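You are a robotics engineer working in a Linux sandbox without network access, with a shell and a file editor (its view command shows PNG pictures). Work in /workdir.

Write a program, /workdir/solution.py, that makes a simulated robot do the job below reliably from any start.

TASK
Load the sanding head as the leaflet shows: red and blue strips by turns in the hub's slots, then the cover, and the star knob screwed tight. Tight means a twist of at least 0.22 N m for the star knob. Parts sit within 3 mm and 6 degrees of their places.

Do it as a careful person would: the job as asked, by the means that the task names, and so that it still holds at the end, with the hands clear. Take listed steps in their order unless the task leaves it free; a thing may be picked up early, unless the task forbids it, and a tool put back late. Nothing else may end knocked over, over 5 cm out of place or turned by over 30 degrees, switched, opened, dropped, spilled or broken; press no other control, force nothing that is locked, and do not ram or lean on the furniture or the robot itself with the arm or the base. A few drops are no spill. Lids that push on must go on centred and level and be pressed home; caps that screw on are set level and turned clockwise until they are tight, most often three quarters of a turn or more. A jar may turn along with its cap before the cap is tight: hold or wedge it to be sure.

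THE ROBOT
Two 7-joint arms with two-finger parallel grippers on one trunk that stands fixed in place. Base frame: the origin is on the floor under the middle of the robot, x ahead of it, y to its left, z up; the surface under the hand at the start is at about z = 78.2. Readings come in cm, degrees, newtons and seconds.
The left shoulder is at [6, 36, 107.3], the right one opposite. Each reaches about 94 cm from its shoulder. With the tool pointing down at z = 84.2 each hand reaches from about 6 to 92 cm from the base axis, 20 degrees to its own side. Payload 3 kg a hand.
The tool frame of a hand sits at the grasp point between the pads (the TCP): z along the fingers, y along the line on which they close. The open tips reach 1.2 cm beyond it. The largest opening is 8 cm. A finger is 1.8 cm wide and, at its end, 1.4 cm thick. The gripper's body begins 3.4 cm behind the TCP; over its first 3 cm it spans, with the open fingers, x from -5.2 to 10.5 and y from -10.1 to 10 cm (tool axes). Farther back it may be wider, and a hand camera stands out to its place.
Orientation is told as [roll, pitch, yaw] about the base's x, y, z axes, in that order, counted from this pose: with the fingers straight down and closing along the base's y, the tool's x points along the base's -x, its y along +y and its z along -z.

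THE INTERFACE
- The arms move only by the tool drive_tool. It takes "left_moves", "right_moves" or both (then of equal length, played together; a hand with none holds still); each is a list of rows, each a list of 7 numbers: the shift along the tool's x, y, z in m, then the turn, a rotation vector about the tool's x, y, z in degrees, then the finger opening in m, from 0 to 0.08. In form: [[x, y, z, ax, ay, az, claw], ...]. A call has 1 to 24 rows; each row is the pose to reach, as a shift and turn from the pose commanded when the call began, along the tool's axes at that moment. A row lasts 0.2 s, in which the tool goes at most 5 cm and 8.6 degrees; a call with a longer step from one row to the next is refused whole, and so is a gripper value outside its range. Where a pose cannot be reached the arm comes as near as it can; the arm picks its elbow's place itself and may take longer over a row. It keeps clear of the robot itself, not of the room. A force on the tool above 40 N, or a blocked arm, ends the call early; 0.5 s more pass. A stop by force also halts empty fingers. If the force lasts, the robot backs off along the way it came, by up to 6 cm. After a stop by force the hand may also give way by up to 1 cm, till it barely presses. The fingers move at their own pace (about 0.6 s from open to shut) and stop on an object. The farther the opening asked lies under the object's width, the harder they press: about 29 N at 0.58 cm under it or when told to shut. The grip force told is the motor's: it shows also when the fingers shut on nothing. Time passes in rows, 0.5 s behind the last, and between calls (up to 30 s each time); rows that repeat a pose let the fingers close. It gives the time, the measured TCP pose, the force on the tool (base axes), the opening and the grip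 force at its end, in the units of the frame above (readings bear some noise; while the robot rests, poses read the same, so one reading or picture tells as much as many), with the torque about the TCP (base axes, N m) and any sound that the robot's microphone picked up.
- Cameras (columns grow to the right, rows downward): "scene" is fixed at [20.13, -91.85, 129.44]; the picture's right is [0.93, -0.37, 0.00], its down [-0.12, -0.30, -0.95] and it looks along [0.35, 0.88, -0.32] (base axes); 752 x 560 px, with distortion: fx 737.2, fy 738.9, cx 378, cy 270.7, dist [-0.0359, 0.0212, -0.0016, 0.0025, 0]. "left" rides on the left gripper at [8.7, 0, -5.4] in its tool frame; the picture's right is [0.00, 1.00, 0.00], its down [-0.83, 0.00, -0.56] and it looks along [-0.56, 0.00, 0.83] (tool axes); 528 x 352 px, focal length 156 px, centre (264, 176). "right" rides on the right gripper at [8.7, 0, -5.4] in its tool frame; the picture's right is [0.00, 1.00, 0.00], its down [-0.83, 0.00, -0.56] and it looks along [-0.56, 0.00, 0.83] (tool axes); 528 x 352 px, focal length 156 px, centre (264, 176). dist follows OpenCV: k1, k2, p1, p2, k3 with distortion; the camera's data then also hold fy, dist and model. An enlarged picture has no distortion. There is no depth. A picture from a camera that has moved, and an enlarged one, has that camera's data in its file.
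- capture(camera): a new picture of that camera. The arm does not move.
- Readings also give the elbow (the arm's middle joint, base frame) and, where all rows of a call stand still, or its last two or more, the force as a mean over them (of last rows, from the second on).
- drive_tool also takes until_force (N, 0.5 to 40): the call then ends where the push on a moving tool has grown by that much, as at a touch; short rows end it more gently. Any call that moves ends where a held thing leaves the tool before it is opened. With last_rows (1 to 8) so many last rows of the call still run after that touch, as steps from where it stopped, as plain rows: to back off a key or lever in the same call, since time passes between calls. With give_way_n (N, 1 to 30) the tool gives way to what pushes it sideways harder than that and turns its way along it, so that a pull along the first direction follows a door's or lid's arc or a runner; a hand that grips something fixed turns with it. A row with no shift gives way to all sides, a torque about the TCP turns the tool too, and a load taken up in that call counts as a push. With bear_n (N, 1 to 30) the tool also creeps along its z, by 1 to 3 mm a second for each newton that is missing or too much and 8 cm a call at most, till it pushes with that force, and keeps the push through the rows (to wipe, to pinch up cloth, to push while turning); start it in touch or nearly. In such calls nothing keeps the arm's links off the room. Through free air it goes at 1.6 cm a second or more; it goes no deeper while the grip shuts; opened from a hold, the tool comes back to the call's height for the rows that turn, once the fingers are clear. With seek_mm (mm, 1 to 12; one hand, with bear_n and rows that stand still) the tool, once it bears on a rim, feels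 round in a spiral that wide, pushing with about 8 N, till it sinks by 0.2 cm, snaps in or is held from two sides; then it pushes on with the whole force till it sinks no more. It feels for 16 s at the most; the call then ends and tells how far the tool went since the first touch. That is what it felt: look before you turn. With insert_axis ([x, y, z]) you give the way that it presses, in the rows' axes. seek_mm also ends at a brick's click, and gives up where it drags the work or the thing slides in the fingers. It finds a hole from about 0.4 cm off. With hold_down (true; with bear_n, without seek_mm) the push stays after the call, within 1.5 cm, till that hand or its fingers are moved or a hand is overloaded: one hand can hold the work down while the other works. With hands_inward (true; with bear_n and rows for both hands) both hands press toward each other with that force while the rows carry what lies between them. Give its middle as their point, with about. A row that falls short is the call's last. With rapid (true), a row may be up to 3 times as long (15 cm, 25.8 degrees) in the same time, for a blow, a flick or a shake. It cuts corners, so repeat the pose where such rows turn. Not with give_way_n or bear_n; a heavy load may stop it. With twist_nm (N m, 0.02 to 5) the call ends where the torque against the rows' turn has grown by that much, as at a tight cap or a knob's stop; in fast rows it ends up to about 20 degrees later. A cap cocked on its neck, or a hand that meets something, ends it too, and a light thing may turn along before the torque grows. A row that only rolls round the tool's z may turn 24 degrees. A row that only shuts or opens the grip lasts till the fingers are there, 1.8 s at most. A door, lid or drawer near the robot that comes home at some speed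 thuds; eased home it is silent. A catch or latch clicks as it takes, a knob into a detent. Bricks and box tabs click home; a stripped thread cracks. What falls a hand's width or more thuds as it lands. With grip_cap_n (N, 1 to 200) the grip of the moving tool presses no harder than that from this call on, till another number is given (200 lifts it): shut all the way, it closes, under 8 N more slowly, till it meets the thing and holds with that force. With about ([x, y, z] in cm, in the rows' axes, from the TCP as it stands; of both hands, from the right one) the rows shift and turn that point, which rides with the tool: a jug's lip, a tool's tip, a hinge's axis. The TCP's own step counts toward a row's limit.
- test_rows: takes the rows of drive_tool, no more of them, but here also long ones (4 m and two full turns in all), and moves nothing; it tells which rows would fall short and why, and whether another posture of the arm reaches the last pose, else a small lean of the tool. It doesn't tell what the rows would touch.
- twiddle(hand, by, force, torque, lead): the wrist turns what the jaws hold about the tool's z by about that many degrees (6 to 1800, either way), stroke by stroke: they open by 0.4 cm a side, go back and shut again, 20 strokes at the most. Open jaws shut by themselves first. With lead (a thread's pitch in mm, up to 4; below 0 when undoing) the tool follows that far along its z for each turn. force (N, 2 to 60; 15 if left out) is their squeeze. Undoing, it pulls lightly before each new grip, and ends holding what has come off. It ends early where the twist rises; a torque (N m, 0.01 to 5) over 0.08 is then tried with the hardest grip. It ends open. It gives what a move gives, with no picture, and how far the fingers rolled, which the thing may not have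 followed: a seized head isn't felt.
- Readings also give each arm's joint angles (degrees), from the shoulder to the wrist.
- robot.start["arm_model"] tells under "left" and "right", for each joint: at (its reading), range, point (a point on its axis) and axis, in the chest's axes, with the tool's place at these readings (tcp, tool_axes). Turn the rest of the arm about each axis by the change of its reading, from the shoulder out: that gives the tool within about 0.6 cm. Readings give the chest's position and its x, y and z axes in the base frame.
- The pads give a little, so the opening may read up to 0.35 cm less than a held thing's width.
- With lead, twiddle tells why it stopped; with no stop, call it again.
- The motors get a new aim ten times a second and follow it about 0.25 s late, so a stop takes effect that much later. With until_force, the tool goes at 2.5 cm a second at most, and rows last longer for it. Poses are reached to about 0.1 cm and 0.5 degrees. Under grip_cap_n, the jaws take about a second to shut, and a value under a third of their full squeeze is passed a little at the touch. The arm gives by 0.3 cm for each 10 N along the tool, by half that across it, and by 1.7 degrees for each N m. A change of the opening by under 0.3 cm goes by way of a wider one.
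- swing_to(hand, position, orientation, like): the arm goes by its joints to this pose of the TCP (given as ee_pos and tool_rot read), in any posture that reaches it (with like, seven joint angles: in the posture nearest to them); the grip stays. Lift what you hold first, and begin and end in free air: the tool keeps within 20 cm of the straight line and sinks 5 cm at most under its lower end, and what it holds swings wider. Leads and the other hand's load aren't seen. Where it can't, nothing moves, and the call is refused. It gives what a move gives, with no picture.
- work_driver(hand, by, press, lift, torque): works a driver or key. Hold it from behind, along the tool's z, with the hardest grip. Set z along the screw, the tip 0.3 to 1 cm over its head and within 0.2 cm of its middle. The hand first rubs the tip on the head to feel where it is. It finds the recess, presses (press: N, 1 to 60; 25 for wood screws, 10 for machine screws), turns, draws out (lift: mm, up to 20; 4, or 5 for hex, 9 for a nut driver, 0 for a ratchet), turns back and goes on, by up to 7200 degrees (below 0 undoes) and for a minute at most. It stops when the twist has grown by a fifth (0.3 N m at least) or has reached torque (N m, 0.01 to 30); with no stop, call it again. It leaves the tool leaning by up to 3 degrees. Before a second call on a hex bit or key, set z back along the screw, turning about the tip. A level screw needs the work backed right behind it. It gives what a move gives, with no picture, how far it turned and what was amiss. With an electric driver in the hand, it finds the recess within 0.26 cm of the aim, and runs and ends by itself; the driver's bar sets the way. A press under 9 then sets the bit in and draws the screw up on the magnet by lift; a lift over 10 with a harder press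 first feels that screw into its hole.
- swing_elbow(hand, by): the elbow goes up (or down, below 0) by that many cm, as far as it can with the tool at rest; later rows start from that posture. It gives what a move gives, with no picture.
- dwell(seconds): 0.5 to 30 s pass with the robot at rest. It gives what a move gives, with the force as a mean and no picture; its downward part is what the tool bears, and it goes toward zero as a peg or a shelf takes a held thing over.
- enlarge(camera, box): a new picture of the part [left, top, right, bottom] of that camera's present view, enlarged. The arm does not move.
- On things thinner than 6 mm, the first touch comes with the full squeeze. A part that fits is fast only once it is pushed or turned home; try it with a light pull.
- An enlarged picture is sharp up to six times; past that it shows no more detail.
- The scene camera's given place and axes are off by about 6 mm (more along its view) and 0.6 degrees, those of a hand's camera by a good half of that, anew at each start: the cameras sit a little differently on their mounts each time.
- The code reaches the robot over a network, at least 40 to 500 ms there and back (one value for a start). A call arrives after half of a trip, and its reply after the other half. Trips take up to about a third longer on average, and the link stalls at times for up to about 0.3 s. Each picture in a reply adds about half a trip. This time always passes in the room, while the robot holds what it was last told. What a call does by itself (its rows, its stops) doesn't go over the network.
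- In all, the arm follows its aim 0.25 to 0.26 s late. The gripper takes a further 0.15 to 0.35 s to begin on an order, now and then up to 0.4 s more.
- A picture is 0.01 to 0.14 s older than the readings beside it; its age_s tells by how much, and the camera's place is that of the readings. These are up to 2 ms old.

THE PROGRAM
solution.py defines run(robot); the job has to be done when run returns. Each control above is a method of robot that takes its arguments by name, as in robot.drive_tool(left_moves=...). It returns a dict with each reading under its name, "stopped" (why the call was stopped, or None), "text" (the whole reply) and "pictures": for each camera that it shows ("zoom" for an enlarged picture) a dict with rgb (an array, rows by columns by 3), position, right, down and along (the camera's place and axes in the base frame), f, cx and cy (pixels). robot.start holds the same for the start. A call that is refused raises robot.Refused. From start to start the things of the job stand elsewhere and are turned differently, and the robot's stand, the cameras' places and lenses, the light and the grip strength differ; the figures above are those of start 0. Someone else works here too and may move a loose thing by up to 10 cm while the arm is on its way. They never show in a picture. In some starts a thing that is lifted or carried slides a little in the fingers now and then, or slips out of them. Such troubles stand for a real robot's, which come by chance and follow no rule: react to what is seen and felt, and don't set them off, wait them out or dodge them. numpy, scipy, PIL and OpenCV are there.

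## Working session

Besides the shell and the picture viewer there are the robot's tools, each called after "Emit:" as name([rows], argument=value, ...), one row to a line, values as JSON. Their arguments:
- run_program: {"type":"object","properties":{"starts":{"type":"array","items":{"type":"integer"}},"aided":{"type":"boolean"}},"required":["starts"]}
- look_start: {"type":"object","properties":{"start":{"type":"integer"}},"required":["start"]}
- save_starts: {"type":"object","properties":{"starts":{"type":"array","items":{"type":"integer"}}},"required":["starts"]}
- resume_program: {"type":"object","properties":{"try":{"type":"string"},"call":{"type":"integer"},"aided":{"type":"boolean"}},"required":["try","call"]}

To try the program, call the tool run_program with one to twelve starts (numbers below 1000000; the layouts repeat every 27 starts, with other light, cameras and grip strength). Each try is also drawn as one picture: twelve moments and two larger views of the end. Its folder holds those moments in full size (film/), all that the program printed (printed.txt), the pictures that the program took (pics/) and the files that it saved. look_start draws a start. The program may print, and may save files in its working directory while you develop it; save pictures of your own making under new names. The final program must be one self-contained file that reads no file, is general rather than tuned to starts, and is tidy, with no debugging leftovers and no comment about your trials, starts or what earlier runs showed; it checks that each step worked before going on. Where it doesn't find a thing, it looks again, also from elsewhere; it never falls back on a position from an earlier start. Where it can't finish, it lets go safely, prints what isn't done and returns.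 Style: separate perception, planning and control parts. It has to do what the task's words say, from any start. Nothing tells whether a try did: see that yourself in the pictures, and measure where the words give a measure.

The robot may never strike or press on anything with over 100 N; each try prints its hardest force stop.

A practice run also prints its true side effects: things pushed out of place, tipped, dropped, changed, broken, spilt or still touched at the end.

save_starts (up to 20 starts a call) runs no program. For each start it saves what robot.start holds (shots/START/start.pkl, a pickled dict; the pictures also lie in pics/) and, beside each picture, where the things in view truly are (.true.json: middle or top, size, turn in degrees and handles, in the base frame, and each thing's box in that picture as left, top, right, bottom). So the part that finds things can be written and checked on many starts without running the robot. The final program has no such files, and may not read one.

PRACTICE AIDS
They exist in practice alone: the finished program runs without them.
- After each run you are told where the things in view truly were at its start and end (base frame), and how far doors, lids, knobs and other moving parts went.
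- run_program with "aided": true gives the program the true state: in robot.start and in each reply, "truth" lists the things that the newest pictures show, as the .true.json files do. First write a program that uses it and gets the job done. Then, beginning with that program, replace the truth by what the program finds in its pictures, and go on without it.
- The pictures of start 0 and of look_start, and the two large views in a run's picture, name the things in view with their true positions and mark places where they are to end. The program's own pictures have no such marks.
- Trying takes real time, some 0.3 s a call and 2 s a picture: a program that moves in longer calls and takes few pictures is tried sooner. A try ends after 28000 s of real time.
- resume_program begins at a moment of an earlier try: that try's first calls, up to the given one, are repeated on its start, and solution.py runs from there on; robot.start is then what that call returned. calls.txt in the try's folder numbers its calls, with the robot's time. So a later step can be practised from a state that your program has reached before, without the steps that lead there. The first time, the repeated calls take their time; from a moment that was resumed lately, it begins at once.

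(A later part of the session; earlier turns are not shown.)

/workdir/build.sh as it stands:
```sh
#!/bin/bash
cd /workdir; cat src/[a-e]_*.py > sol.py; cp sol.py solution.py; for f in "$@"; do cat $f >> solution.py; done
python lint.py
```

View /workdir/runs/038_start118/film.png

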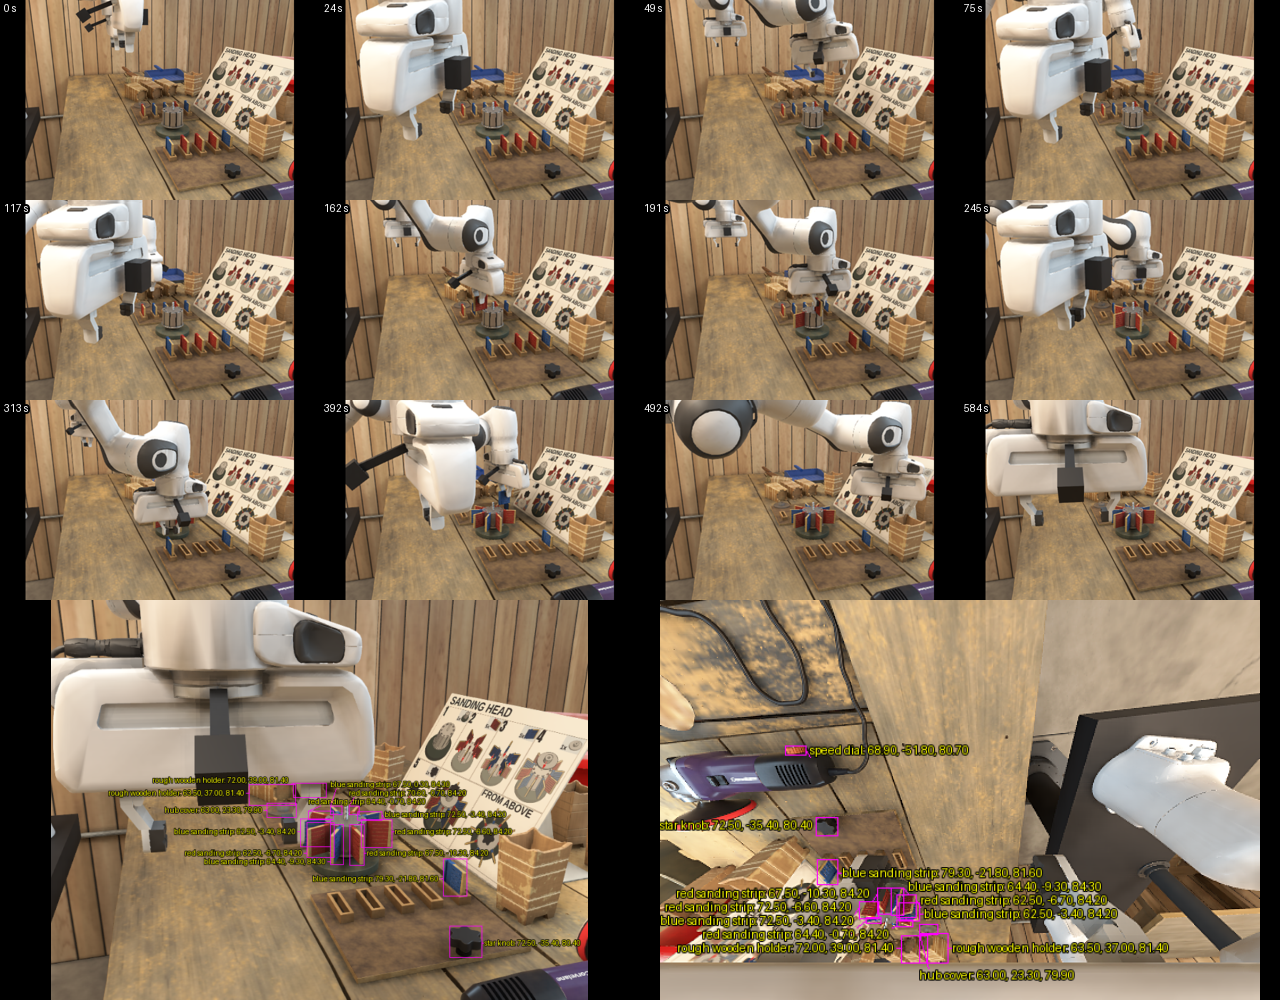

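```bash
cd /workdir; cat src/c_planning.py
```

```text
# =============================================================================
# Planning: what is known of the bench, and which hand moves which part how
# =============================================================================

# ---- What the arms reach -----------------------------------------------------

SIDES = ("left", "right")
SIGN = {"left": 1, "right": -1}
SHOULDERS = {side: np.array([6.0, 36.0 * SIGN[side], 107.3]) for side in SIDES}
UPPER_ARM, FOREARM, WRIST_OFFSET, HAND_LENGTH = 32.66, 39.28, 8.8, 20.7
FULL_REACH = UPPER_ARM + FOREARM + HAND_LENGTH + 1
FOREARM_CRANK = math.radians(12.1)
ROLL_MIDDLE, ROLL_LIMIT = 45.0, 150.0
CROSSING_LIMIT = 21.0        # how far a hand may go over to the side where the other one is parked
HOVER = 4.5                  # the hand looks at a part from this far above its grasp
DOWN = turn(Y, 180)          # the tool with its fingers down and its camera toward the robot

# `spare` is the reach that is left, and `bend` the angle from the forearm to the hand.
Posture = namedtuple("Posture", "wrist outward spare bend")


def posture(side, positions, axes):
    """How the arm stands, elbow up, with the TCP at these positions and the fingers along these axes."""
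    forearm = flange = positions - HAND_LENGTH * axes - SHOULDERS[side]
    for _ in range(3):
        outward = unit(forearm - dot(forearm, axes)[..., None] * axes)
        outward *= np.sign(dot(outward, flange))[..., None]
        wrist = flange - WRIST_OFFSET * outward
        span = norm(wrist, axis=-1)
        cosine = np.clip((FOREARM ** 2 + span ** 2 - UPPER_ARM ** 2) / (2 * FOREARM * span), -1, 1)
        dip = (np.arccos(cosine) - np.arcsin(wrist[..., 2] / span) + FOREARM_CRANK)[..., None]
        forearm = unit(wrist * (1, 1, 0)) * np.cos(dip) - Z * np.sin(dip)
    bend = np.degrees(np.arctan2(dot(forearm, outward), dot(forearm, axes)))
    return Posture(wrist + SHOULDERS[side], outward, UPPER_ARM + FOREARM - span, bend)


def posture_at(side, tools):
    return posture(side, tools[..., :3, 3], tools[..., :3, 2])


def roll_of(side, tools):
    """How far the last joint is turned from the middle of its range; clockwise from above is positive."""
    outward = posture_at(side, tools).outward
    angle = np.degrees(np.arctan2(dot(outward, tools[..., :3, 1]), -dot(outward, tools[..., :3, 0])))
    return wrapped(angle - ROLL_MIDDLE * SIGN[side])


def may_turn_over(side, positions, axes):
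    """Whether the wrist might straighten and turn over as the fingers go from these axes to upright."""
    ahead = unit((positions - SHOULDERS[side]) * (1, 1, 0))
    return (dot(axes, ahead) > 0.72) | (posture(side, positions, unit(axes - Z)).bend < 5)


def within_reach(side, position, axis, roll):
    """The tool at a position with this roll, its fingers leaning outward from `axis` if the reach needs that."""
    outward = unit((position - SHOULDERS[side]) * (1, 1, 0))
    axes = unit(axis + np.linspace(0, 0.9, 91)[:, None] * outward)
    postures = posture(side, position, axes)
    least = np.argmax(postures.spare >= min(1.0, postures.spare.max()))
    x, z = -postures.outward[least], axes[least]
    return frame(position, np.column_stack([x, np.cross(z, x), z])) @ turn(Z, roll + ROLL_MIDDLE * SIGN[side])


def eased(side, tool):
    """The tool pose, leaning outward if the reach needs that."""
    if posture_at(side, tool).spare > 0.1:
        return tool
    return within_reach(side, tool[:3, 3], tool[:3, 2], roll_of(side, tool))


def nearer_side(position):
    return min(SIDES, key=lambda side: norm(position - SHOULDERS[side]))


def reachable(position):
    return norm(position - SHOULDERS[nearer_side(position)]) < FULL_REACH


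# ---- What is in the way ------------------------------------------------------

FINGER_SKIN, HAND_SKIN = FINGER.skin(0.3), HAND.skin(1.0)
HEAD_UNDERSIDE = np.concatenate([round_about(-SLOT_DEPTH * Z, 8.0), round_about((BENCH_Z - HUB_TOP_Z) * Z, 6.0)])
WRIST_SKIN = np.array([-6.5 * tip[:3, 2] for tip in directions(12, 90)])


def finger_points(tool, opening):
    return np.concatenate([apply(tool @ pose, FINGER_SKIN) for pose in finger_poses(opening)])


def body_points(tool, wrist):
    return np.concatenate([apply(tool, HAND_SKIN), wrist + WRIST_SKIN])


def backed_off(tool, distance):
    """The tool drawn back from a part: as nearly upward as the part between the pads allows."""
    closing = tool[:3, 1]
    return frame(distance * unit(Z - closing[2] * closing)) @ tool


class Obstacles:
    """A relief with three margins: for fingers at work, for the hand at work, and for travel.

    `failures` are tool poses at which something went wrong before.
    """

    def __init__(self, relief, failures=()):
        self.tight, self.near, self.wide = (relief.widened(margin) for margin in (0.2, 0.6, 1.6))
        self.failures = failures

    def lift_to_travel(self, side, tool, opening, load=None):
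        """How far the hand and its load have to rise to be well clear."""
        points = [finger_points(tool, opening), body_points(tool, posture_at(side, tool).wrist)]
        if load:
            points.append(apply(tool @ load.pose, PART_SKINS[load.look]))
        return max(0.0, self.wide.overlap(np.concatenate(points)) + 1.0)


def route(side, start, goal, opening, load, obstacles):
    """Tool poses that lead up, across and down to the goal, with the last joint within its range."""
    stops = [np.r_[pose[:2, 3], pose[:3, 2], roll_of(side, pose)] for pose in (start, goal)]
    if start[:3, 2] @ goal[:3, 2] < 0.8:            # upright between unlike leans, lest the wrist turn over
        stops.insert(1, np.mean(stops, 0) * (1, 1, 0, 0, 1, 1))
    steps = stops[:1]
    for stop in stops[1:]:
        change = stop - steps[-1]
        count = 2 + int(max(norm(change[:2]) / 3, norm(change[2:5]) / 0.12, abs(change[5]) / 6))
        steps += list(np.linspace(steps[-1], stop, count)[1:])
    level = max(start[2, 3], goal[2, 3])
    for _ in range(4):
        across = [within_reach(side, np.r_[step[:2], level], unit(step[2:5]), step[5]) for step in steps]
        lift = max(obstacles.lift_to_travel(side, pose, opening, load) for pose in across)
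        if lift < 0.1:
            break
        level += lift
    climbs, sinks = (int(level > pose[2, 3] + 1.5) for pose in (start, goal))      # repeats keep the corners sharp
    return across[:1] * climbs + across + across[-1:] * sinks + [goal]


def parking_pose(side, tool=DOWN):
    """Out of the other arm's way, with a roll not far from that of this tool pose."""
    position = np.array([42, 50 * SIGN[side], BENCH_Z + 26])
    return within_reach(side, position, -Z, np.clip(roll_of(side, tool), -60, 60))


def viewpoints(side, target, obstacles):
    """Three tool poses from which the hand's camera sees a point closely, from different sides."""
    poses = []
    for roll, aside in ((-105, 3), (0, -4), (105, 3)):
        pose = within_reach(side, np.r_[target[:2], max(target[2] + 7, BENCH_Z + 11)], -Z, roll)
        position = apply(pose, aside * Y)
        for _ in range(3):
            pose = within_reach(side, position, -Z, roll)
            position = position + obstacles.lift_to_travel(side, pose, 8.0) * Z
        poses.append(pose)
    return poses


def survey_poses(side, middle):
    """Six tool poses from which the hand's camera sees its half of the bench round a point."""
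    near = [(-10, y, 21, 0) for y in (32, 20, 8)]
    far = [(3, y, 23, -15) for y in (8, 20, 32)]
    poses = [frame((middle[0] + x, middle[1] + y * SIGN[side], BENCH_Z + z)) @ turn(Y, pitch) @ DOWN
             for x, y, z, pitch in far + near]
    return [eased(side, pose) for pose in poses]


# ---- What is known of the bench ----------------------------------------------

# `depth` is how far a part sinks into a seat or place, `leeway` how far short of that it may be let go,
# and `button` the point at which it can be pressed home.
Seat = namedtuple("Seat", "look pose depth leeway button")
Place = namedtuple("Place", "poses depth leeway seat", defaults=(0.0, 0.0, None))

SEATS = [Seat(BLUE if slot % 2 else RED, slot_seat(slot), SLOT_DEPTH, 3.0, (0.3, 0, STRIP_HEIGHT / 2))
         for slot in range(SLOTS)]
SEATS += [Seat(METAL, COVER_SEAT, STUD_HEIGHT, 0.0, (2.9, 0, -0.4)),
          Seat(BLACK, KNOB_SEAT, STUD_HEIGHT - COVER_HEIGHT, 0.7, None)]
COVER, KNOB = SLOTS, SLOTS + 1
OPEN_GROUND = 20.0           # this far before the hub both hands have room to lean


def spins(step):
    return np.array([turn(Z, angle) for angle in range(0, 360, step)])


STRIP_FLIPS = np.array([np.eye(4), turn(X, 180)])
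SYMMETRIES = {RED: STRIP_FLIPS, BLUE: STRIP_FLIPS, METAL: spins(15), BLACK: spins(60)}

# How a part can be left on the bench: attitude, step of the headings worth trying, and leeway.
STRIP_RESTS = [(turn(X, 90), 45, 1.2), (np.eye(4), 90, 0.0), (turn(Y, 90), 90, 0.0), (turn(Y, -90), 90, 0.0)]
RESTS = {RED: STRIP_RESTS, BLUE: STRIP_RESTS,
         METAL: [(np.eye(4), 360, 1.2), (raised(turn(X, 76), 1.0), 45, 0.0)],       # let go so, it falls boss up
         BLACK: [(np.eye(4), 360, 0.0), (turn(X, 59), 45, 0.3), (turn(X, 90), 45, 0.0)]}


def in_pocket(thing):
    return thing.look in (RED, BLUE) and abs(thing.pose[2, 2]) > 0.97 and abs(thing.position[2] - POCKET_Z) < 0.4


class Bench:
    """The hub, the boards, the loose and the fitted parts, and the heights of all else."""

    def __init__(self):
        self.hub = None
        self.middle = None           # where the hub was found
        self.boards, self.loose, self.pockets, self.failures = [], [], [], []
        self.fitted = {}             # seat number: its part's pose in the hub's frame
        self.clutter = Relief()

    def fitted_part(self, seat):
        return part(SEATS[seat].look, self.hub.pose @ self.fitted[seat])

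    def proud(self, seat):
        """How far above home a fitted part stands."""
        return self.fitted[seat][2, 3] - SEATS[seat].pose[2, 3]

    def things(self, but=None):
        """All known things, save the one that stands where `but` does."""
        things = [self.hub] + self.boards + self.loose + [self.fitted_part(seat) for seat in self.fitted]
        return [thing for thing in things
                if thing and not (but and thing.shape is but.shape and norm(thing.position - but.position) < 0.1)]

    def obstacles(self, but=None):
        return Obstacles(self.clutter.widened(0.6).including(self.things(but)), self.failures)

    def overhung(self, thing):
        """Whether a part lies under a fitted one, so that it cannot be lifted straight up."""
        points = apply(thing.pose, PART_SKINS[thing.look])
        roof = Relief().including(map(self.fitted_part, self.fitted))
        return bool((roof.height(points[points[:, 2] < HUB_TOP_Z - SLOT_DEPTH - 0.2]) > BENCH_Z + 1).any())

    def open_seats(self, look):
        return [number for number, seat in enumerate(SEATS) if seat.look == look and number not in self.fitted]

    def loose_parts(self, look):
        return [thing for thing in self.loose if thing.look == look]

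    def missing(self, look):
        return len(self.open_seats(look)) > len(self.loose_parts(look))

    def add(self, thing):
        """Note a part that was found: as fitted if it stands in an open seat, else as loose."""
        self.clutter = self.clutter.without([thing])
        for number in self.open_seats(thing.look):
            for pose in inv(self.hub.pose) @ thing.pose @ SYMMETRIES[thing.look]:
                offset = inv(SEATS[number].pose) @ pose
                aligned = offset[2, 2] > 0.995 and (number >= SLOTS or offset[0, 0] > 0.98)
                if aligned and norm(offset[:2, 3]) < 0.5 and -0.5 < offset[2, 3] < SEATS[number].depth - 0.25:
                    self.fitted[number] = pose
                    return
        self.loose.append(thing)

    def note_pocket(self, thing):
        if in_pocket(thing) and all(norm(pose[:3, 3] - thing.position) > 2 for pose in self.pockets):
            self.pockets.append(frame((*thing.position[:2], POCKET_Z)) @ turn(Z, heading(thing.pose[:3, 0])))

    def seat_place(self, number):
        seat = SEATS[number]
        poses = self.hub.pose @ seat.pose @ (STRIP_FLIPS if number < SLOTS else spins(15))
        return Place(poses, seat.depth, seat.leeway, number)

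    def stopovers(self, look, obstacles):
        """Free places where a part can be set down, to be taken up by another grasp or the other hand."""
        places = []
        if look in (RED, BLUE):
            places += [Place(pose @ STRIP_FLIPS, POCKET_DEPTH) for pose in self.pockets
                       if all(norm(thing.position - pose[:3, 3]) > (4.2 if in_pocket(thing) else 7.0)
                              for thing in self.loose)]
        spots = lattice(self.middle[0] - OPEN_GROUND - (0, 5), [0, -8, 8, -16, 16], [BENCH_Z])
        patch = lattice(range(-3, 4), range(-3, 4), [0.1])
        free = [spot for spot in spots if obstacles.wide.overlap(spot + patch) < 0]
        for spot, (attitude, step, leeway) in itertools.product(free[:2], RESTS[look]):
            middle = frame(spot - (SHAPES[look].corners @ attitude[2, :3]).min() * Z)
            places += [Place(middle @ spin @ attitude @ SYMMETRIES[look], 0.0, leeway) for spin in spins(step)]
        return places


# ---- How a part can be held --------------------------------------------------

# The tool's pose is in the part's frame; `grazing` fingers go on down until they touch what the part lies on.
Grasp = namedtuple("Grasp", "tool width opening cost grazing", defaults=(False,))

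MAKESHIFT = 7.0              # the cost of grasps that serve only to take up a fallen part


def lowest_tip(attitude):
    """From the TCP to the middle of the fingertips' lowest edge."""
    corners = apply(attitude, lattice(both(0.88), [0], [1.17]))
    return corners[corners[:, 2] < corners[:, 2].min() + 0.01].mean(0)


def strip_grasps():
    for down in (DOWN, turn(Z, 180) @ DOWN):
        by_ends = turn(Z, 90) @ down
        for lean, (x, z, cost) in itertools.product(range(-40, 41, 5), ((0.4, 1.6, 0.0), (1.3, 1.9, 0.7))):
            yield Grasp(frame((x, 0, z)) @ turn(Y, lean) @ down, 0.65, 1.7, cost)
        for lean in range(-60, 61, 5):
            yield Grasp(frame(2.05 * Z) @ turn(X, lean) @ by_ends, 5.15, 6.1, 3.0)
        for bearing, lean in itertools.product(range(-90, 91, 30), range(-45, 46, 15)):
            yield Grasp(turn(Y, bearing) @ frame(2.4 * Z) @ turn(Y, lean) @ down, 0.7, 1.8, MAKESHIFT)
        for edge, lean in itertools.product((-90, 90), range(-60, 61, 10)):
            yield Grasp(turn(Y, edge) @ frame(2.2 * Z) @ turn(X, lean) @ by_ends, 4.85, 5.8, MAKESHIFT)
        for face in (-90, 90):
            for z, lean in itertools.product((0, 1.7), [*range(-80, 0, 10), *range(0, 60, 5), 60, 70, 80]):
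                tool = turn(X, -lean * np.sign(face)) @ by_ends
                cost = 5.0 if z and 30 <= lean < 60 else MAKESHIFT
< truncated lines 310-312 >
...) @ down
                yield Grasp(frame(x * X) @ turn(X, face) @ frame(-lowest_tip(tool)) @ tool, 4.85, 5.8, MAKESHIFT, True)


def cover_grasps():
    for lean in range(-35, 36, 5):
        tool = turn(Y, lean) @ DOWN
        yield Grasp(frame((-0.18 - lowest_tip(tool)[2]) * Z) @ tool, 2.75, 4.2, 0.0)
    for lean in range(-180, 180, 6):
        yield Grasp(frame(-0.6 * Z) @ turn(Y, lean) @ frame(0.6 * Z) @ DOWN, 7.3, 8.0, 5.0)


def knob_grasps():
    leans = [*range(-170, -90, 10), *range(-90, 90, 5), *range(90, 181, 10)]
    for lean, (spin, width, cost) in itertools.product(leans, ((0, 3.5, 0.0), (30, 4.0, 1.0))):
        back = 0.2 if abs(lean) <= 90 else 0.8
        yield Grasp(frame(0.7 * Z) @ turn(Z, spin) @ turn(Y, lean) @ frame(back * Z) @ DOWN, width, 5.4, cost)
    for lean, spin in itertools.product(range(-60, 61, 10), (0, 30)):       # by the stem
        tool = turn(Z, spin) @ turn(Y, lean) @ DOWN
        yield Grasp(turn(X, 180) @ frame((0.1 - lowest_tip(tool)[2]) * Z) @ tool, 1.9, 3.8, 3.0)


GRASPS = {RED: list(strip_grasps()), METAL: list(cover_grasps()), BLACK: list(knob_grasps())}
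GRASPS[BLUE] = GRASPS[RED]
SCREWING = Grasp(frame(0.9 * Z) @ DOWN, 3.5, 6.0, 0.0)
STROKE = 180                 # how far the knob is turned at each grip
BY_STUD = Grasp(frame(1.65 * Z) @ DOWN, 0.8, 3.0, 0.0)       # in the hub's frame
BY_STUD_END = BY_STUD._replace(tool=frame(2.85 * Z) @ DOWN)  # above the cover


def pose_costs(side, tools, openings, rise, leeway, obstacles):
    """How awkward each tool pose is; infinite where the arm does not reach or the hand has no room."""
    low, high = posture_at(side, tools), posture_at(side, raised(tools, rise))
    spare, roll = np.minimum(low.spare, high.spare), np.abs(roll_of(side, tools))
    lean = np.degrees(np.arccos(np.clip(-tools[..., 2, 2], -1, 1)))
    crossing = np.maximum(-SIGN[side] * tools[..., 1, 3], -SIGN[side] * low.wrist[..., 1])
    costs = np.minimum(lean ** 2 / 400, lean / 15) + 3 * np.exp(-spare) + np.exp(-spare / 10) + (roll / 140) ** 8
    costs += np.clip((25 - low.bend) / 10, 0, None)         # a straight wrist makes the roll unsure
    costs[(lean > 70) | (spare < 0.1) | (crossing > CROSSING_LIMIT)] = np.inf
    costs[(roll > ROLL_LIMIT) | (np.maximum(roll, 3 * lean) > 7 * low.bend)] = np.inf
    costs[may_turn_over(side, tools[..., :3, 3] + rise * Z, tools[..., :3, 2])] = np.inf
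    for failure in obstacles.failures:
        alike = np.abs(tools[..., :3, 1] @ failure[:3, 1]) * (tools[..., :3, 2] @ failure[:3, 2]) > 0.93
        costs += 5.0 * alike * (norm(tools[..., :3, 3] - failure[:3, 3], axis=-1) < 2)
    for index in map(tuple, np.argwhere(np.isfinite(costs))):
        tool = tools[index]
        fingers, body = finger_points(tool, openings[index[-1]]), body_points(tool, low.wrist[index])
        lift = max(0.0, obstacles.tight.overlap(fingers))
        shifts = [(backed_off(tool, distance) - tool)[:3, 3] for distance in (1, 2.5, HOVER) if abs(tool[2, 1]) > 0.1]
        if lift <= leeway and all(obstacles.near.overlap(body + shift) + 0.4 < lift for shift in [0] + shifts) \
                and all(obstacles.tight.overlap(fingers + shift) < lift for shift in shifts):
            costs[index] += np.clip(obstacles.wide.overlap(body) + 1.0 - lift, 0, 2)
        else:
            costs[index] = np.inf
    return costs


def cheapest(tools, opening, rise, leeway, obstacles, extra):
    """The best hand and tool pose, with `extra` costs for each hand and pose; None if there is none."""
    costs = extra + np.array([pose_costs(side, tools, [opening] * len(tools), rise, leeway, obstacles)
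                              for side in SIDES])
    side, index = np.unravel_index(costs.argmin(), costs.shape)
    return (SIDES[side], tools[index]) if np.isfinite(costs.min()) else None


def pressing_pose(bench, seat):
    """The hand and the tool pose with which a shut finger holds a fitted part down at home."""
    button = bench.hub.pose @ SEATS[seat].pose @ frame(SEATS[seat].button)
    attitudes = np.array([spin @ turn(Y, lean) @ DOWN for spin in spins(15) for lean in range(-30, 31, 10)])
    tools = np.array([button @ frame(-lowest_tip(attitude)) @ attitude @ frame(-0.7 * Y) for attitude in attitudes])
    askew = 3 * np.abs(attitudes[:, 0, 1])
    return cheapest(tools, 0.0, bench.proud(seat) + 1, 0.45, bench.obstacles(but=bench.fitted_part(seat)), askew)


def screwing_pose(bench):
    """The hand and the tool pose that hold the threaded knob along its axis, with room to roll on by a stroke."""
    knob = bench.fitted_part(KNOB)
    upright = frame((*bench.hub.position[:2], knob.position[2])) @ turn(Z, heading(knob.pose[:3, 0]))
    tools = upright @ SYMMETRIES[BLACK] @ SCREWING.tool
    rolls = np.array([(roll_of(side, tools) + STROKE / 2) / 50 for side in SIDES])
    return cheapest(tools, SCREWING.opening, 0.0, 0.0, bench.obstacles(but=knob), rolls ** 4)


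# ---- Which hand takes which part, how, and where to --------------------------

Move = namedtuple("Move", "side thing start grasp place goal")
Drag = namedtuple("Drag", "side thing tool shift")
Carry = namedtuple("Carry", "side tool grasp shift")

HANDLING_COST = 6.0
HOPELESS = 1e4


class Access:
    """For each hand and grasp: the cheapest of a place's poses, and its cost."""

    def __init__(self, grasps, place, obstacles):
        tools = place.poses[:, None] @ np.array([grasp.tool for grasp in grasps])
        openings = [grasp.opening for grasp in grasps]
        costs = np.array([pose_costs(side, tools, openings, max(place.depth + 3.0, HOVER), place.leeway, obstacles)
                          for side in SIDES])
        self.place, self.costs, self.choice = place, costs.min(1), costs.argmin(1)

    def pose(self, way):
        return self.place.poses[self.choice[way]]


def access_to(bench, thing, grasps, obstacles=None):
    place = Place(thing.pose @ SYMMETRIES[thing.look], POCKET_DEPTH)
    access = Access(grasps, place, obstacles or bench.obstacles(but=thing))
    access.costs[:, [grasp.grazing and abs(thing.pose[2, 1]) < 0.3 for grasp in grasps]] = np.inf
    if bench.overhung(thing):
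        access.costs[:] = np.inf
    return access


def graspable(bench, thing, obstacles):
    return np.isfinite(access_to(bench, thing, GRASPS[thing.look], obstacles).costs).any()


def ordinary_grasps(look):
    return [grasp for grasp in GRASPS[look] if grasp.cost < MAKESHIFT]


def useful_grasps(bench, look):
    """The ordinary grasps, and the best makeshift ones for each strip that is out of its pocket."""
    grasps = ordinary_grasps(look)
    makeshift = [grasp for grasp in GRASPS[look] if grasp.cost >= MAKESHIFT]
    for thing in bench.loose_parts(look):
        if makeshift and not in_pocket(thing):
            costs = access_to(bench, thing, makeshift).costs.min(0)
            grasps += [makeshift[k] for k in np.argsort(costs)[:30] if np.isfinite(costs[k])]
    return grasps


def first_moves(bench, look):
    """For each loose part that can be brought to a seat, the first move of its way there; the cheapest first."""
    grasps, things, obstacles = useful_grasps(bench, look), bench.loose_parts(look), bench.obstacles()
    fixed = HANDLING_COST + np.array([grasp.cost for grasp in grasps])
    starts = [access_to(bench, thing, grasps) for thing in things]
    seats = [Access(grasps, bench.seat_place(number), obstacles) for number in bench.open_seats(look)]

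    def distances(sources, targets):
        return np.array([[norm((a.place.poses[0] - b.place.poses[0])[:3, 3]) for b in targets] for a in sources])

    def hops(sources, targets):
        costs = [[(a.costs + b.costs + fixed).min() for b in targets] for a in sources]
        return costs + distances(sources, targets) / 30

    def ways(stopovers):
        """Gives each part a seat; a part with no way gets the nearest, which so stays open beside it."""
        targets = seats + stopovers
        onward = np.where(np.eye(len(targets), len(seats)), 0, np.inf)          # by target and seat
        if stopovers:
            links = hops(stopovers, targets)[:, :, None]
            for _ in range(3):
                onward[len(seats):] = (links + onward).min(1)
        totals = hops(starts, targets)[:, :, None] + onward                     # by part, first target and seat
        pairs = linear_sum_assignment(np.minimum(totals.min(1), HOPELESS + 3 * distances(starts, seats)))
        return [(totals[k, :, seat].min(), k, targets[totals[k, :, seat].argmin()]) for k, seat in zip(*pairs)]

    plans = ways([])
    if max(plans)[0] > 2.5 * HANDLING_COST:
        plans = ways([Access(grasps, place, obstacles) for place in bench.stopovers(look, obstacles)])
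    for cost, k, target in sorted(plans):
        if np.isfinite(cost):
            way = np.unravel_index((starts[k].costs + target.costs + fixed).argmin(), target.costs.shape)
            yield Move(SIDES[way[0]], things[k], starts[k].pose(way), grasps[way[1]], target.place, target.pose(way))


def helpful_shifts(bench, thing):
    """Level shifts that bring a part to where it can be taken up, or else into more open ground; the best first."""
    obstacles = bench.obstacles(but=thing)
    crowding = Relief(cv2.GaussianBlur(np.minimum(obstacles.wide.heights, HUB_TOP_Z), (0, 0), 4.5 / Relief.CELL))
    body = apply(thing.pose, 0.8 * PART_SKINS[thing.look])
    ground = bench.clutter.including([bench.hub] + bench.boards + [t for t in bench.loose if t is not thing])

    def blocked(shift):
        return np.mean(ground.height(body + shift) > body[:, 2] + 0.35)

    def awkwardness(shift):
        place = thing.position + shift
        stretch = norm(place - SHOULDERS[nearer_side(place)]) - 0.9 * FULL_REACH
        return crowding.height(place) + 0.04 * abs(place[0] - bench.middle[0] + OPEN_GROUND) + max(0.0, stretch)

    shifts = [np.r_[polar(length, angle), 0] for length in (2.5, 5.0) for angle in range(0, 360, 15)]
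    free = [shift for shift in shifts if max(blocked(share * shift) for share in (0.3, 0.6, 1)) < blocked(0) + 0.02]
    free.sort(key=awkwardness)
    if not graspable(bench, thing, obstacles):
        yield from (shift for shift in free if graspable(bench, thing.at(frame(shift) @ thing.pose), obstacles))
    yield from (shift for shift in free if awkwardness(shift) < awkwardness(0) - 0.02)


def drag_clear(bench, thing):
    """A way to draw a part that cannot be taken up into the open, with shut fingers pressed on it; or None."""
    obstacles, top = bench.obstacles(but=thing), Relief().including([thing])
    spots = thing.position + lattice((-1.7, 0, 1.7), (-1.7, 0, 1.7), [0])
    tools = [frame(spot - lowest_tip(attitude)) @ attitude for spot in spots[top.height(spots) > BENCH_Z + 0.1]
             for attitude in (spin @ turn(Y, lean) @ DOWN for spin in spins(15) for lean in range(-60, 61, 10))]
    if not tools:
        return None
    tools = np.array([raised(tool, top.overlap(finger_points(tool, 0.0))) for tool in tools])
    off_centre = norm(tools[:, :2] @ (0, 0, 1.17, 1) - thing.position[:2], axis=1) / 2

    def costs_at(side, poses):
        return pose_costs(side, poses, np.zeros(len(poses)), 2.0, 0.0, obstacles)

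    at_start = {side: costs_at(side, tools) + off_centre for side in SIDES}
    for shift in helpful_shifts(bench, thing) if np.isfinite(list(at_start.values())).any() else ():
        options = []
        for side, costs in at_start.items():
            best = np.argsort(costs)[:min(150, np.isfinite(costs).sum())]
            along = sum(costs_at(side, frame(share * shift) @ tools[best]) for share in (0.25, 0.5, 0.75, 1))
            options += [(cost, side, k) for cost, k in zip(costs[best] + along / 4, best) if np.isfinite(cost)]
        if options:
            _, side, k = min(options)
            return Drag(side, thing, tools[k], shift)
    return None


def carry_head(bench, goal):
    """A way to carry the head, by its stud or by the knob, just over the bench to a new position; or None."""
    if KNOB in bench.fitted:
        handles, grasp = bench.fitted_part(KNOB).pose @ SYMMETRIES[BLACK], SCREWING
    else:
        handles, grasp = bench.hub.pose @ spins(15), BY_STUD_END if COVER in bench.fitted else BY_STUD
    shift = goal - bench.hub.position
    obstacles = Obstacles(bench.clutter.including(bench.boards + bench.loose), bench.failures)
    underside = bench.hub.position + HEAD_UNDERSIDE
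    leading = underside[HEAD_UNDERSIDE @ shift > 0]
    stations = [underside + shift + 0.2 * Z] + [leading + share * shift + Z for share in np.linspace(0.1, 1, 10)]
    if obstacles.near.overlap(np.concatenate(stations)) > 0:
        return None
    tools = np.concatenate([handles @ grasp.tool @ turn(Y, lean) for lean in range(-20, 21, 10)])
    at_goal = np.array([pose_costs(side, frame(shift) @ tools, [grasp.opening] * len(tools), HOVER, 0.0, obstacles)
                        for side in SIDES])
    way = cheapest(tools, grasp.opening, HOVER, 0.0, obstacles, at_goal)
    return way and Carry(*way, grasp, shift)


def make_room(bench, thing):
    """A way to carry the head away from a part that it shuts in; or None."""
    def distance(position):
        return norm((position - thing.position)[:2])

    goals = [bench.middle + np.r_[polar(length, angle), 0] for length in (5, 10, 15) for angle in range(0, 360, 10)]
    goals = sorted((goal for goal in goals if distance(goal) > distance(bench.hub.position) + 3), key=distance)
    carry = next(filter(None, (carry_head(bench, goal) for goal in reversed(goals))), None)
    if carry:
        later = copy.copy(bench)
        later.hub = bench.hub.at(frame(carry.shift) @ bench.hub.pose)
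        if any(first_moves(later, thing.look)) or drag_clear(later, thing):
            return carry
    return None


def soon_shut_in(bench, thing):
    """Whether no hand could take a part up any more once the slots are filled."""
    later = copy.copy(bench)
    later.fitted = {slot: SEATS[slot].pose for slot in range(SLOTS)}
    return np.isinf(access_to(later, thing, ordinary_grasps(thing.look)).costs).all()


def next_action(bench, looks):
    """What to do next for the loose parts of these looks, or None.

    The looks take their turns in order, but parts that have fallen or would be shut in go first, while there is room.
    """
    looks = [look for look in looks if bench.open_seats(look) and bench.loose_parts(look)]
    moves = {look: {move.thing: move for move in first_moves(bench, look)} for look in looks}

    def options():
        for thing in itertools.chain(*map(bench.loose_parts, looks)):
            if not in_pocket(thing):
                yield moves[thing.look].get(thing) or drag_clear(bench, thing)
            elif soon_shut_in(bench, thing):
                yield moves[thing.look].get(thing)
        for look in looks:
            yield from moves[look].values()
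            yield from (make_room(bench, thing) for thing in bench.loose_parts(look))

    return next(filter(None, options()), None)
```

```bash
cd /workdir && cp solution.py final_v1.py && ./build.sh hook.py && tail -20 hook.py && cat resume.py | head -40 && cat dev.py | head -60
```

```text
            except s.Refused as e: _L('REFUSED', name, e); raise
            _S['n'] += 1; _S['t'] = o.get('time_s', _S['t'])
            if o.get('truth'): _S['truth'] = o['truth']
            if name not in ('enlarge', 'capture'):
                side = k.get('hand') or ('left' if 'left_moves' in k else 'right'); f = _sy._getframe(1); who = []
                L = f.f_back.f_locals; err = ''
                if 'batch' in L: err = np.array(o[side + '_ee_pos']) - L['batch'][-1][:3, 3]
                while f and f.f_code.co_name not in ('work', 'advance', 'complete', 'run'): who += [f.f_code.co_name] * (f.f_code.co_name[0] not in '_<'); f = f.f_back
                _L('   ', '<'.join(who[:3]), side[0], len(k.get(side + '_moves', [])), o[side + '_ee_pos'], 'e', err, 'w', o[side + '_width'], 'F', o[side + '_force'], 'M', o[side + '_moment'], 'q7 %.0f elb %.0f' % (o[side + '_joint angles'][6], o[side + '_elbow'][2]), (o['stopped'] or '')[:50], 'SHORT' if 'out of reach' in o['text'] else '', ' '.join(l for l in o['text'].splitlines() if 'sound' in l.lower() or 'thud' in l or 'click' in l or 'crack' in l or 'felt' in l))
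            return o
        return call
_ji = Job.__init__
def _init(self, robot): _ji(self, robot); _S['job'] = self
Job.__init__ = _init
_run = run
def run(robot):
    try: _run(_Robot(robot))
    except Exception: print(_tb.format_exc()[-500:])
    _L('mounts', [(s, a.mount_error[:3, 3], rotation_vector(a.mount_error)) for s, a in _S['job'].arms.items()])
    print('calls', _S['n'], 'robot s', _S['t'], 'real s', round(_tm.time() - _T0), 'cpu', round(_tm.process_time()), 'MB', __import__('resource').getrusage(0).ru_maxrss // 1024)
# resume.py run planrecord -> res.py (append after hook.py)
from dev import *
import sys,zlib,base64
R=rec(sys.argv[1]); r=R[int(sys.argv[2])]; assert r[0]=='plan'; b=r[3]
st=dict(middle=b.get('middle',b['hub'].position).tolist(),hub=b['hub'].pose.tolist(),boards=[([k for k,v in BOARDS.items() if v is t.shape][0],t.pose.tolist()) for t in b['boards']],loose=[(int(t.look),t.pose.tolist()) for t in b['loose']],pockets=[p.tolist() for p in b['pockets']],fitted={int(k):v.tolist() for k,v in b['fitted'].items()},clutter=base64.b64encode(zlib.compress(b['clutter'].heights.tobytes())).decode(),mount={k:v.tolist() for k,v in r[5].items()})
open('res.py','w').write(f'''
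_ST={st!r}
def _restore(self):
    b=self.bench; A=np.array; import zlib,base64
    b.hub=Thing(HUB,A(_ST['hub']),METAL); b.boards=[Thing(BOARDS[k],A(p)) for k,p in _ST['boards']]; b.loose=[part(k,A(p)) for k,p in _ST['loose']]
    b.middle=A(_ST['middle']); b.pockets=[A(p) for p in _ST['pockets']]; b.fitted={{k:A(v) for k,v in _ST['fitted'].items()}}
    b.clutter=Relief(np.frombuffer(zlib.decompress(base64.b64decode(_ST['clutter'])),np.float32).reshape(Relief().heights.shape).copy())
    for s,m in _ST['mount'].items(): self.arms[s].mount_error=A(m)
Job.find_hub=_restore; Job.survey=lambda self:None
_ri=_Robot.__init__
def _rinit(s,r):
    _ri(s,r); s.start=dict(r.dwell(seconds=0.5)); s.start['pictures']={{c:r.capture(camera=c)['pictures'][c] for c in SIDES}}; _S['n']={r[2]}+3
_Robot.__init__=_rinit
''')
print('call',r[2])
from sol import *
import pickle,time
from mont import mont
from lib0 import rot_of
from truth import truth,start
np.set_printoptions(precision=2,suppress=True,linewidth=170)
def oldview(x,fix=np.zeros(6)):
    side=x[1]; r=x[2]; pics=x[3]['pictures']; tool=frame(r[side+'_ee_pos'],rot_of(r[side+'_tool_rot']))
    v=View(pics.get('zoom') or pics[side],nudge(fix),gripper_things(tool,r[side+'_width'])); v.tool=tool; return v
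def overlay(v,things,others=(),k=2):
    im=cv2.resize(v.rgb,None,fx=k,fy=k,interpolation=cv2.INTER_CUBIC)
    for t in things:
        _,px,_,side=visible_edges(t,v,[o for o in list(others)+list(things) if o is not t])
        for p,s in zip(px,side): cv2.circle(im,tuple(np.round((p+.5)*k-.5).astype(int).tolist()),1 if k>1 else 0,(0,255,0) if s else (255,255,0),-1)
    return im
def F(f): return '(%.2f %.2f %.2f)'%tuple(f)
def D(t): return f'{t.position} yaw {heading(t.pose[:3,0]):.1f} tilt {np.degrees(np.arccos(np.clip(t.pose[2,2],-1,1))):.1f}'
def reliefim(r): return cv2.applyColorMap(np.clip((r.heights-77)*14,0,255).astype(np.uint8),cv2.COLORMAP_TURBO)[...,::-1].copy()
_SH = {'hub': HUB, 'finger': FINGER, 'palm': PALM, **{f's{k}': v for k, v in SHAPES.items()}, **{f'b{k}': v for k, v in BOARDS.items()}}
class _U(pickle.Unpickler):
    def persistent_load(self,k): return _SH[k]
def _conv(o,memo):
    if id(o) in memo: return memo[id(o)]
    r=o
    if isinstance(o,dict):
        d={k:_conv(v,memo) for k,v in o.items()}; k=d.pop('_',None); r=d
        if k in('View','Thing'): r=object.__new__(globals()[k]); r.__dict__.update(d)
        elif k=='Relief': r=Relief(np.where(d['heights']<78.3,np.float32(BENCH_Z),d['heights'].astype(np.float32)))
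    elif isinstance(o,(list,tuple)): r=type(o)(_conv(v,memo) for v in o)
    memo[id(o)]=r; return r
def rec(run):
    f=open(f'/workdir/runs/{run}/rec.pkl','rb'); o=[]
    while True:
        try: o.append(_U(f).load())
        except EOFError: break
    return _conv(o[0] if isinstance(o[0],list) else o,{})
def evim(v,look): return np.repeat(((v.evidence(look)+1)*127).astype(np.uint8)[...,None],3,2)
```

Emit:
run_program(starts=[118,121,137,119], aided=true)

```text
start 118: the program ran to its end; ended at 861 s after 358 calls; force stops 0; side effects: none; picture: runs/039_start118/film.png
truly, at the start (base frame, cm): red sanding strip middle [60.5, 9.4, 81.6], turned -92.0 degrees; blue sanding strip middle [65.1, 9.3, 81.6], turned -92.0 degrees; red sanding strip middle [74.3, 9.0, 81.6], turned -92.0 degrees; blue sanding strip middle [69.7, 9.2, 81.6], turned -92.0 degrees; red sanding strip middle [65.4, -21.5, 81.6], turned -91.0 degrees; blue sanding strip middle [78.9, 8.9, 81.6], turned -92.0 degrees; red sanding strip middle [70.0, -21.6, 81.6], turned -91.0 degrees; blue sanding strip middle [60.8, -21.5, 81.6], turned -91.0 degrees; red sanding strip middle [74.6, -21.7, 81.6], turned -91.0 degrees; blue sanding strip middle [79.2, -21.7, 81.6], turned -91.0 degrees; hub cover middle [63.1, 23.3, 79.9], turned 75.0 degrees; star knob middle [72.5, -35.4, 80.4], turned 120.0 degrees; parts board middle [69.9, 13.6, 79.3], turned -92.0 degrees; rough wooden holder middle [63.5, 37.0, 81.4], turned -160.0 degrees; slotted hub middle [67.5, -5.0, 83.8], turned -90.0 degrees; parts board middle [69.9, -26.1, 79.3], turned -91.0 degrees
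truly, at the end (base frame, cm): red sanding strip middle [64.4, -0.7, 84.2], turned 126.0 degrees; blue sanding strip middle [62.4, -3.4, 84.2], turned 162.0 degrees; red sanding strip middle [70.6, -0.8, 84.2], turned 54.0 degrees; blue sanding strip middle [72.5, -3.4, 84.2], turned 18.0 degrees; red sanding strip middle [62.4, -6.7, 84.2], turned -162.0 degrees; blue sanding strip middle [67.5, 0.3, 84.2], turned 90.0 degrees; red sanding strip middle [67.5, -10.3, 84.2], turned -90.0 degrees; blue sanding strip middle [64.4, -9.3, 84.2], turned -126.0 degrees; red sanding strip middle [72.5, -6.7, 84.2], turned -18.0 degrees; blue sanding strip middle [70.6, -9.3, 84.2], turned -54.0 degrees; hub cover middle [67.4, -5.1, 87.6], turned 71.0 degrees; star knob middle [67.5, -5.0, 89.7], turned 103.0 degrees; rough wooden holder middle [63.5, 37.0, 81.4], turned -160.0 degrees; speed dial middle [68.9, -51.8, 80.7], turned to 90.0 degrees (shut 0.0, open 180.0); rough wooden holder middle [70.0, 54.0, 81.4], turned -110.0 degrees; rough wooden holder middle [72.0, 39.0, 81.4], turned -162.0 degrees
truly, parts that move: grinder switch slides from 0 (shut) to 12 (open) mm: -0 at the start, -0 to -0 on the way, -0 at the end; speed dial turns from 0 (shut) to 180 (open) degrees: 90 at the start, 90 to 90 on the way, 90 at the end; sanding pad turns from 0 (shut) to 360 (open) degrees: -0 at the start, -0 to -0 on the way, -0 at the end
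[358] Done: all parts are home, and the star knob is tightened to 0.56 N m.
[358] calls 358 robot s 860.9 real s 1068 cpu 94 MB 320

start 121: the program ran to its end; ended at 1029 s after 370 calls; force stops 0; side effects: none; picture: runs/039_start121/film.png
truly, at the start (base frame, cm): red sanding strip middle [58.4, 14.4, 81.6], turned -92.0 degrees; blue sanding strip middle [63.0, 14.2, 81.6], turned -92.0 degrees; red sanding strip middle [72.2, 13.9, 81.6], turned -92.0 degrees; blue sanding strip middle [67.6, 14.0, 81.6], turned -92.0 degrees; red sanding strip middle [61.6, -15.5, 81.6], turned -85.0 degrees; blue sanding strip middle [76.8, 13.7, 81.6], turned -92.0 degrees; red sanding strip middle [66.2, -15.1, 81.6], turned -85.0 degrees; blue sanding strip middle [57.1, -15.9, 81.6], turned -85.0 degrees; red sanding strip middle [70.8, -14.6, 81.6], turned -85.0 degrees; blue sanding strip middle [75.4, -14.2, 81.6], turned -85.0 degrees; hub cover middle [61.3, 25.3, 79.9], turned 139.0 degrees; star knob middle [64.1, -32.3, 79.7], turned -163.0 degrees; parts board middle [67.8, 18.5, 79.3], turned -92.0 degrees; parts board middle [66.6, -19.5, 79.3], turned -85.0 degrees; rough wooden holder middle [63.5, 42.0, 81.4], turned -160.0 degrees; rough wooden holder middle [72.0, 44.0, 81.4], turned -162.0 degrees
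truly, at the end (base frame, cm): red sanding strip middle [64.5, 4.4, 84.2], turned 126.0 degrees; blue sanding strip middle [62.5, 1.7, 84.2], turned 162.0 degrees; red sanding strip middle [70.7, 4.3, 84.2], turned 54.0 degrees; blue sanding strip middle [67.5, 5.3, 84.2], turned 90.0 degrees; red sanding strip middle [62.5, -1.5, 84.2], turned -162.0 degrees; blue sanding strip middle [72.6, 1.6, 84.2], turned 18.0 degrees; red sanding strip middle [67.5, -5.3, 84.2], turned -90.0 degrees; blue sanding strip middle [64.4, -4.2, 84.2], turned -126.0 degrees; red sanding strip middle [72.5, -1.7, 84.2], turned -18.0 degrees; blue sanding strip middle [70.6, -4.3, 84.2], turned -54.0 degrees; hub cover middle [67.5, 0.1, 87.6], turned 123.0 degrees; star knob middle [67.5, 0.0, 89.7], turned -49.0 degrees; rough wooden holder middle [63.5, 42.0, 81.4], turned -160.0 degrees; speed dial middle [68.9, -46.8, 80.7], turned to 90.0 degrees (shut 0.0, open 180.0); rough wooden holder middle [70.0, 59.0, 81.4], turned -110.0 degrees; rough wooden holder middle [72.0, 44.0, 81.4], turned -162.0 degrees
truly, parts that move: speed dial turns from 0 (shut) to 180 (open) degrees: 90 at the start, 90 to 90 on the way, 90 at the end; grinder switch slides from 0 (shut) to 12 (open) mm: -0 at the start, -0 to -0 on the way, -0 at the end
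[229] Setback: the cover is not where it was.
[370] Done: all parts are home, and the star knob is tightened to 0.62 N m.
[370] calls 370 robot s 1028.6 real s 1196 cpu 83 MB 306

start 137: the program ran to its end; ended at 843 s after 350 calls; force stops 0; side effects: none; picture: runs/039_start137/film.png
truly, at the start (base frame, cm): red sanding strip middle [62.0, 15.3, 81.6], turned -84.0 degrees; blue sanding strip middle [66.5, 15.8, 81.6], turned -84.0 degrees; red sanding strip middle [75.7, 16.8, 81.6], turned -84.0 degrees; blue sanding strip middle [71.1, 16.3, 81.6], turned -84.0 degrees; red sanding strip middle [63.1, -16.2, 81.6], turned -101.0 degrees; blue sanding strip middle [80.3, 17.4, 81.6], turned -84.0 degrees; red sanding strip middle [67.6, -17.1, 81.6], turned -101.0 degrees; blue sanding strip middle [58.6, -15.3, 81.6], turned -101.0 degrees; red sanding strip middle [72.1, -18.0, 81.6], turned -101.0 degrees; blue sanding strip middle [76.6, -19.0, 81.6], turned -101.0 degrees; hub cover middle [63.1, 24.1, 79.9], turned -103.0 degrees; star knob middle [62.7, -24.0, 80.4], turned 49.0 degrees; parts board middle [66.7, -21.5, 79.3], turned -101.0 degrees; slotted hub middle [67.5, 0.0, 83.8], turned -90.0 degrees; rough wooden holder middle [87.5, -23.1, 84.1], turned -82.0 degrees; grinder switch middle [79.8, -44.6, 85.0], slid to -0.0 (shut 0.0, open 1.2)
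truly, at the end (base frame, cm): red sanding strip middle [62.6, -1.4, 84.2], turned -161.0 degrees; blue sanding strip middle [62.5, 1.8, 84.2], turned 163.0 degrees; red sanding strip middle [70.6, 4.7, 84.2], turned 55.0 degrees; blue sanding strip middle [72.6, 2.1, 84.2], turned 19.0 degrees; red sanding strip middle [64.4, 4.6, 84.2], turned 127.0 degrees; blue sanding strip middle [67.5, 5.7, 84.2], turned 91.0 degrees; red sanding strip middle [67.8, -4.9, 84.2], turned -89.0 degrees; blue sanding strip middle [64.6, -4.0, 84.2], turned -125.0 degrees; red sanding strip middle [72.7, -1.1, 84.2], turned -17.0 degrees; blue sanding strip middle [70.8, -3.8, 84.2], turned -53.0 degrees; hub cover middle [67.6, 0.3, 87.6], turned -115.0 degrees; star knob middle [67.6, 0.4, 89.7], turned 40.0 degrees; rough wooden holder middle [63.5, 42.0, 81.4], turned -160.0 degrees; speed dial middle [68.9, -46.8, 80.7], turned to 90.0 degrees (shut 0.0, open 180.0); rough wooden holder middle [70.0, 59.0, 81.4], turned -110.0 degrees; rough wooden holder middle [72.0, 44.0, 81.4], turned -162.0 degrees
truly, parts that move: grinder switch slides from 0 (shut) to 12 (open) mm: -0 at the start, -0 to -0 on the way, -0 at the end; speed dial turns from 0 (shut) to 180 (open) degrees: 90 at the start, 90 to 90 on the way, 90 at the end
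[350] Done: all parts are home, and the star knob is tightened to 0.69 N m.
[350] calls 350 robot s 842.5 real s 1020 cpu 78 MB 311

start 119: the program ran to its end; ended at 875 s after 330 calls; force stops 0; side effects: none; picture: runs/039_start119/film.png
truly, at the start (base frame, cm): red sanding strip middle [57.4, 10.2, 81.6], turned -88.0 degrees; blue sanding strip middle [62.0, 10.4, 81.6], turned -88.0 degrees; red sanding strip middle [71.1, 10.8, 81.6], turned -88.0 degrees; blue sanding strip middle [66.6, 10.6, 81.6], turned -88.0 degrees; red sanding strip middle [62.3, -20.3, 81.6], turned -90.0 degrees; blue sanding strip middle [75.7, 11.0, 81.6], turned -88.0 degrees; red sanding strip middle [66.9, -20.3, 81.6], turned -90.0 degrees; blue sanding strip middle [57.7, -20.2, 81.6], turned -90.0 degrees; red sanding strip middle [71.5, -20.3, 81.6], turned -90.0 degrees; blue sanding strip middle [76.1, -20.3, 81.6], turned -90.0 degrees; hub cover middle [64.6, 24.3, 79.9], turned 77.0 degrees; star knob middle [69.2, -30.8, 80.4], turned -34.0 degrees; parts board middle [66.4, 15.1, 79.3], turned -88.0 degrees; rough wooden holder middle [63.5, 37.0, 81.4], turned -160.0 degrees; parts board middle [66.9, -24.8, 79.3], turned -90.0 degrees; rough wooden holder middle [72.0, 39.0, 81.4], turned -162.0 degrees
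truly, at the end (base frame, cm): red sanding strip middle [64.4, -0.7, 84.2], turned 126.0 degrees; blue sanding strip middle [70.5, -9.4, 84.2], turned -54.0 degrees; red sanding strip middle [70.6, -0.8, 84.2], turned 54.0 degrees; blue sanding strip middle [62.5, -3.3, 84.2], turned 162.0 degrees; red sanding strip middle [62.4, -6.6, 84.2], turned -162.0 degrees; blue sanding strip middle [72.5, -3.5, 84.2], turned 18.0 degrees; red sanding strip middle [67.5, -10.3, 84.2], turned -90.0 degrees; blue sanding strip middle [64.3, -9.3, 84.2], turned -126.0 degrees; red sanding strip middle [72.5, -6.7, 84.2], turned -18.0 degrees; blue sanding strip middle [67.5, 0.3, 84.2], turned 90.0 degrees; hub cover middle [67.4, -5.1, 87.6], turned 74.0 degrees; star knob middle [67.5, -5.0, 89.7], turned -17.0 degrees; rough wooden holder middle [63.5, 37.0, 81.4], turned -160.0 degrees; speed dial middle [68.9, -51.8, 80.7], turned to 90.0 degrees (shut 0.0, open 180.0); rough wooden holder middle [70.0, 54.0, 81.4], turned -110.0 degrees; rough wooden holder middle [72.0, 39.0, 81.4], turned -162.0 degrees
truly, parts that move: grinder switch slides from 0 (shut) to 12 (open) mm: -0 at the start, -0 to -0 on the way, -0 at the end; speed dial turns from 0 (shut) to 180 (open) degrees: 90 at the start, 90 to 90 on the way, 90 at the end
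[330] Done: all parts are home, and the star knob is tightened to 0.58 N m.
[330] calls 330 robot s 874.7 real s 1021 cpu 77 MB 310
```

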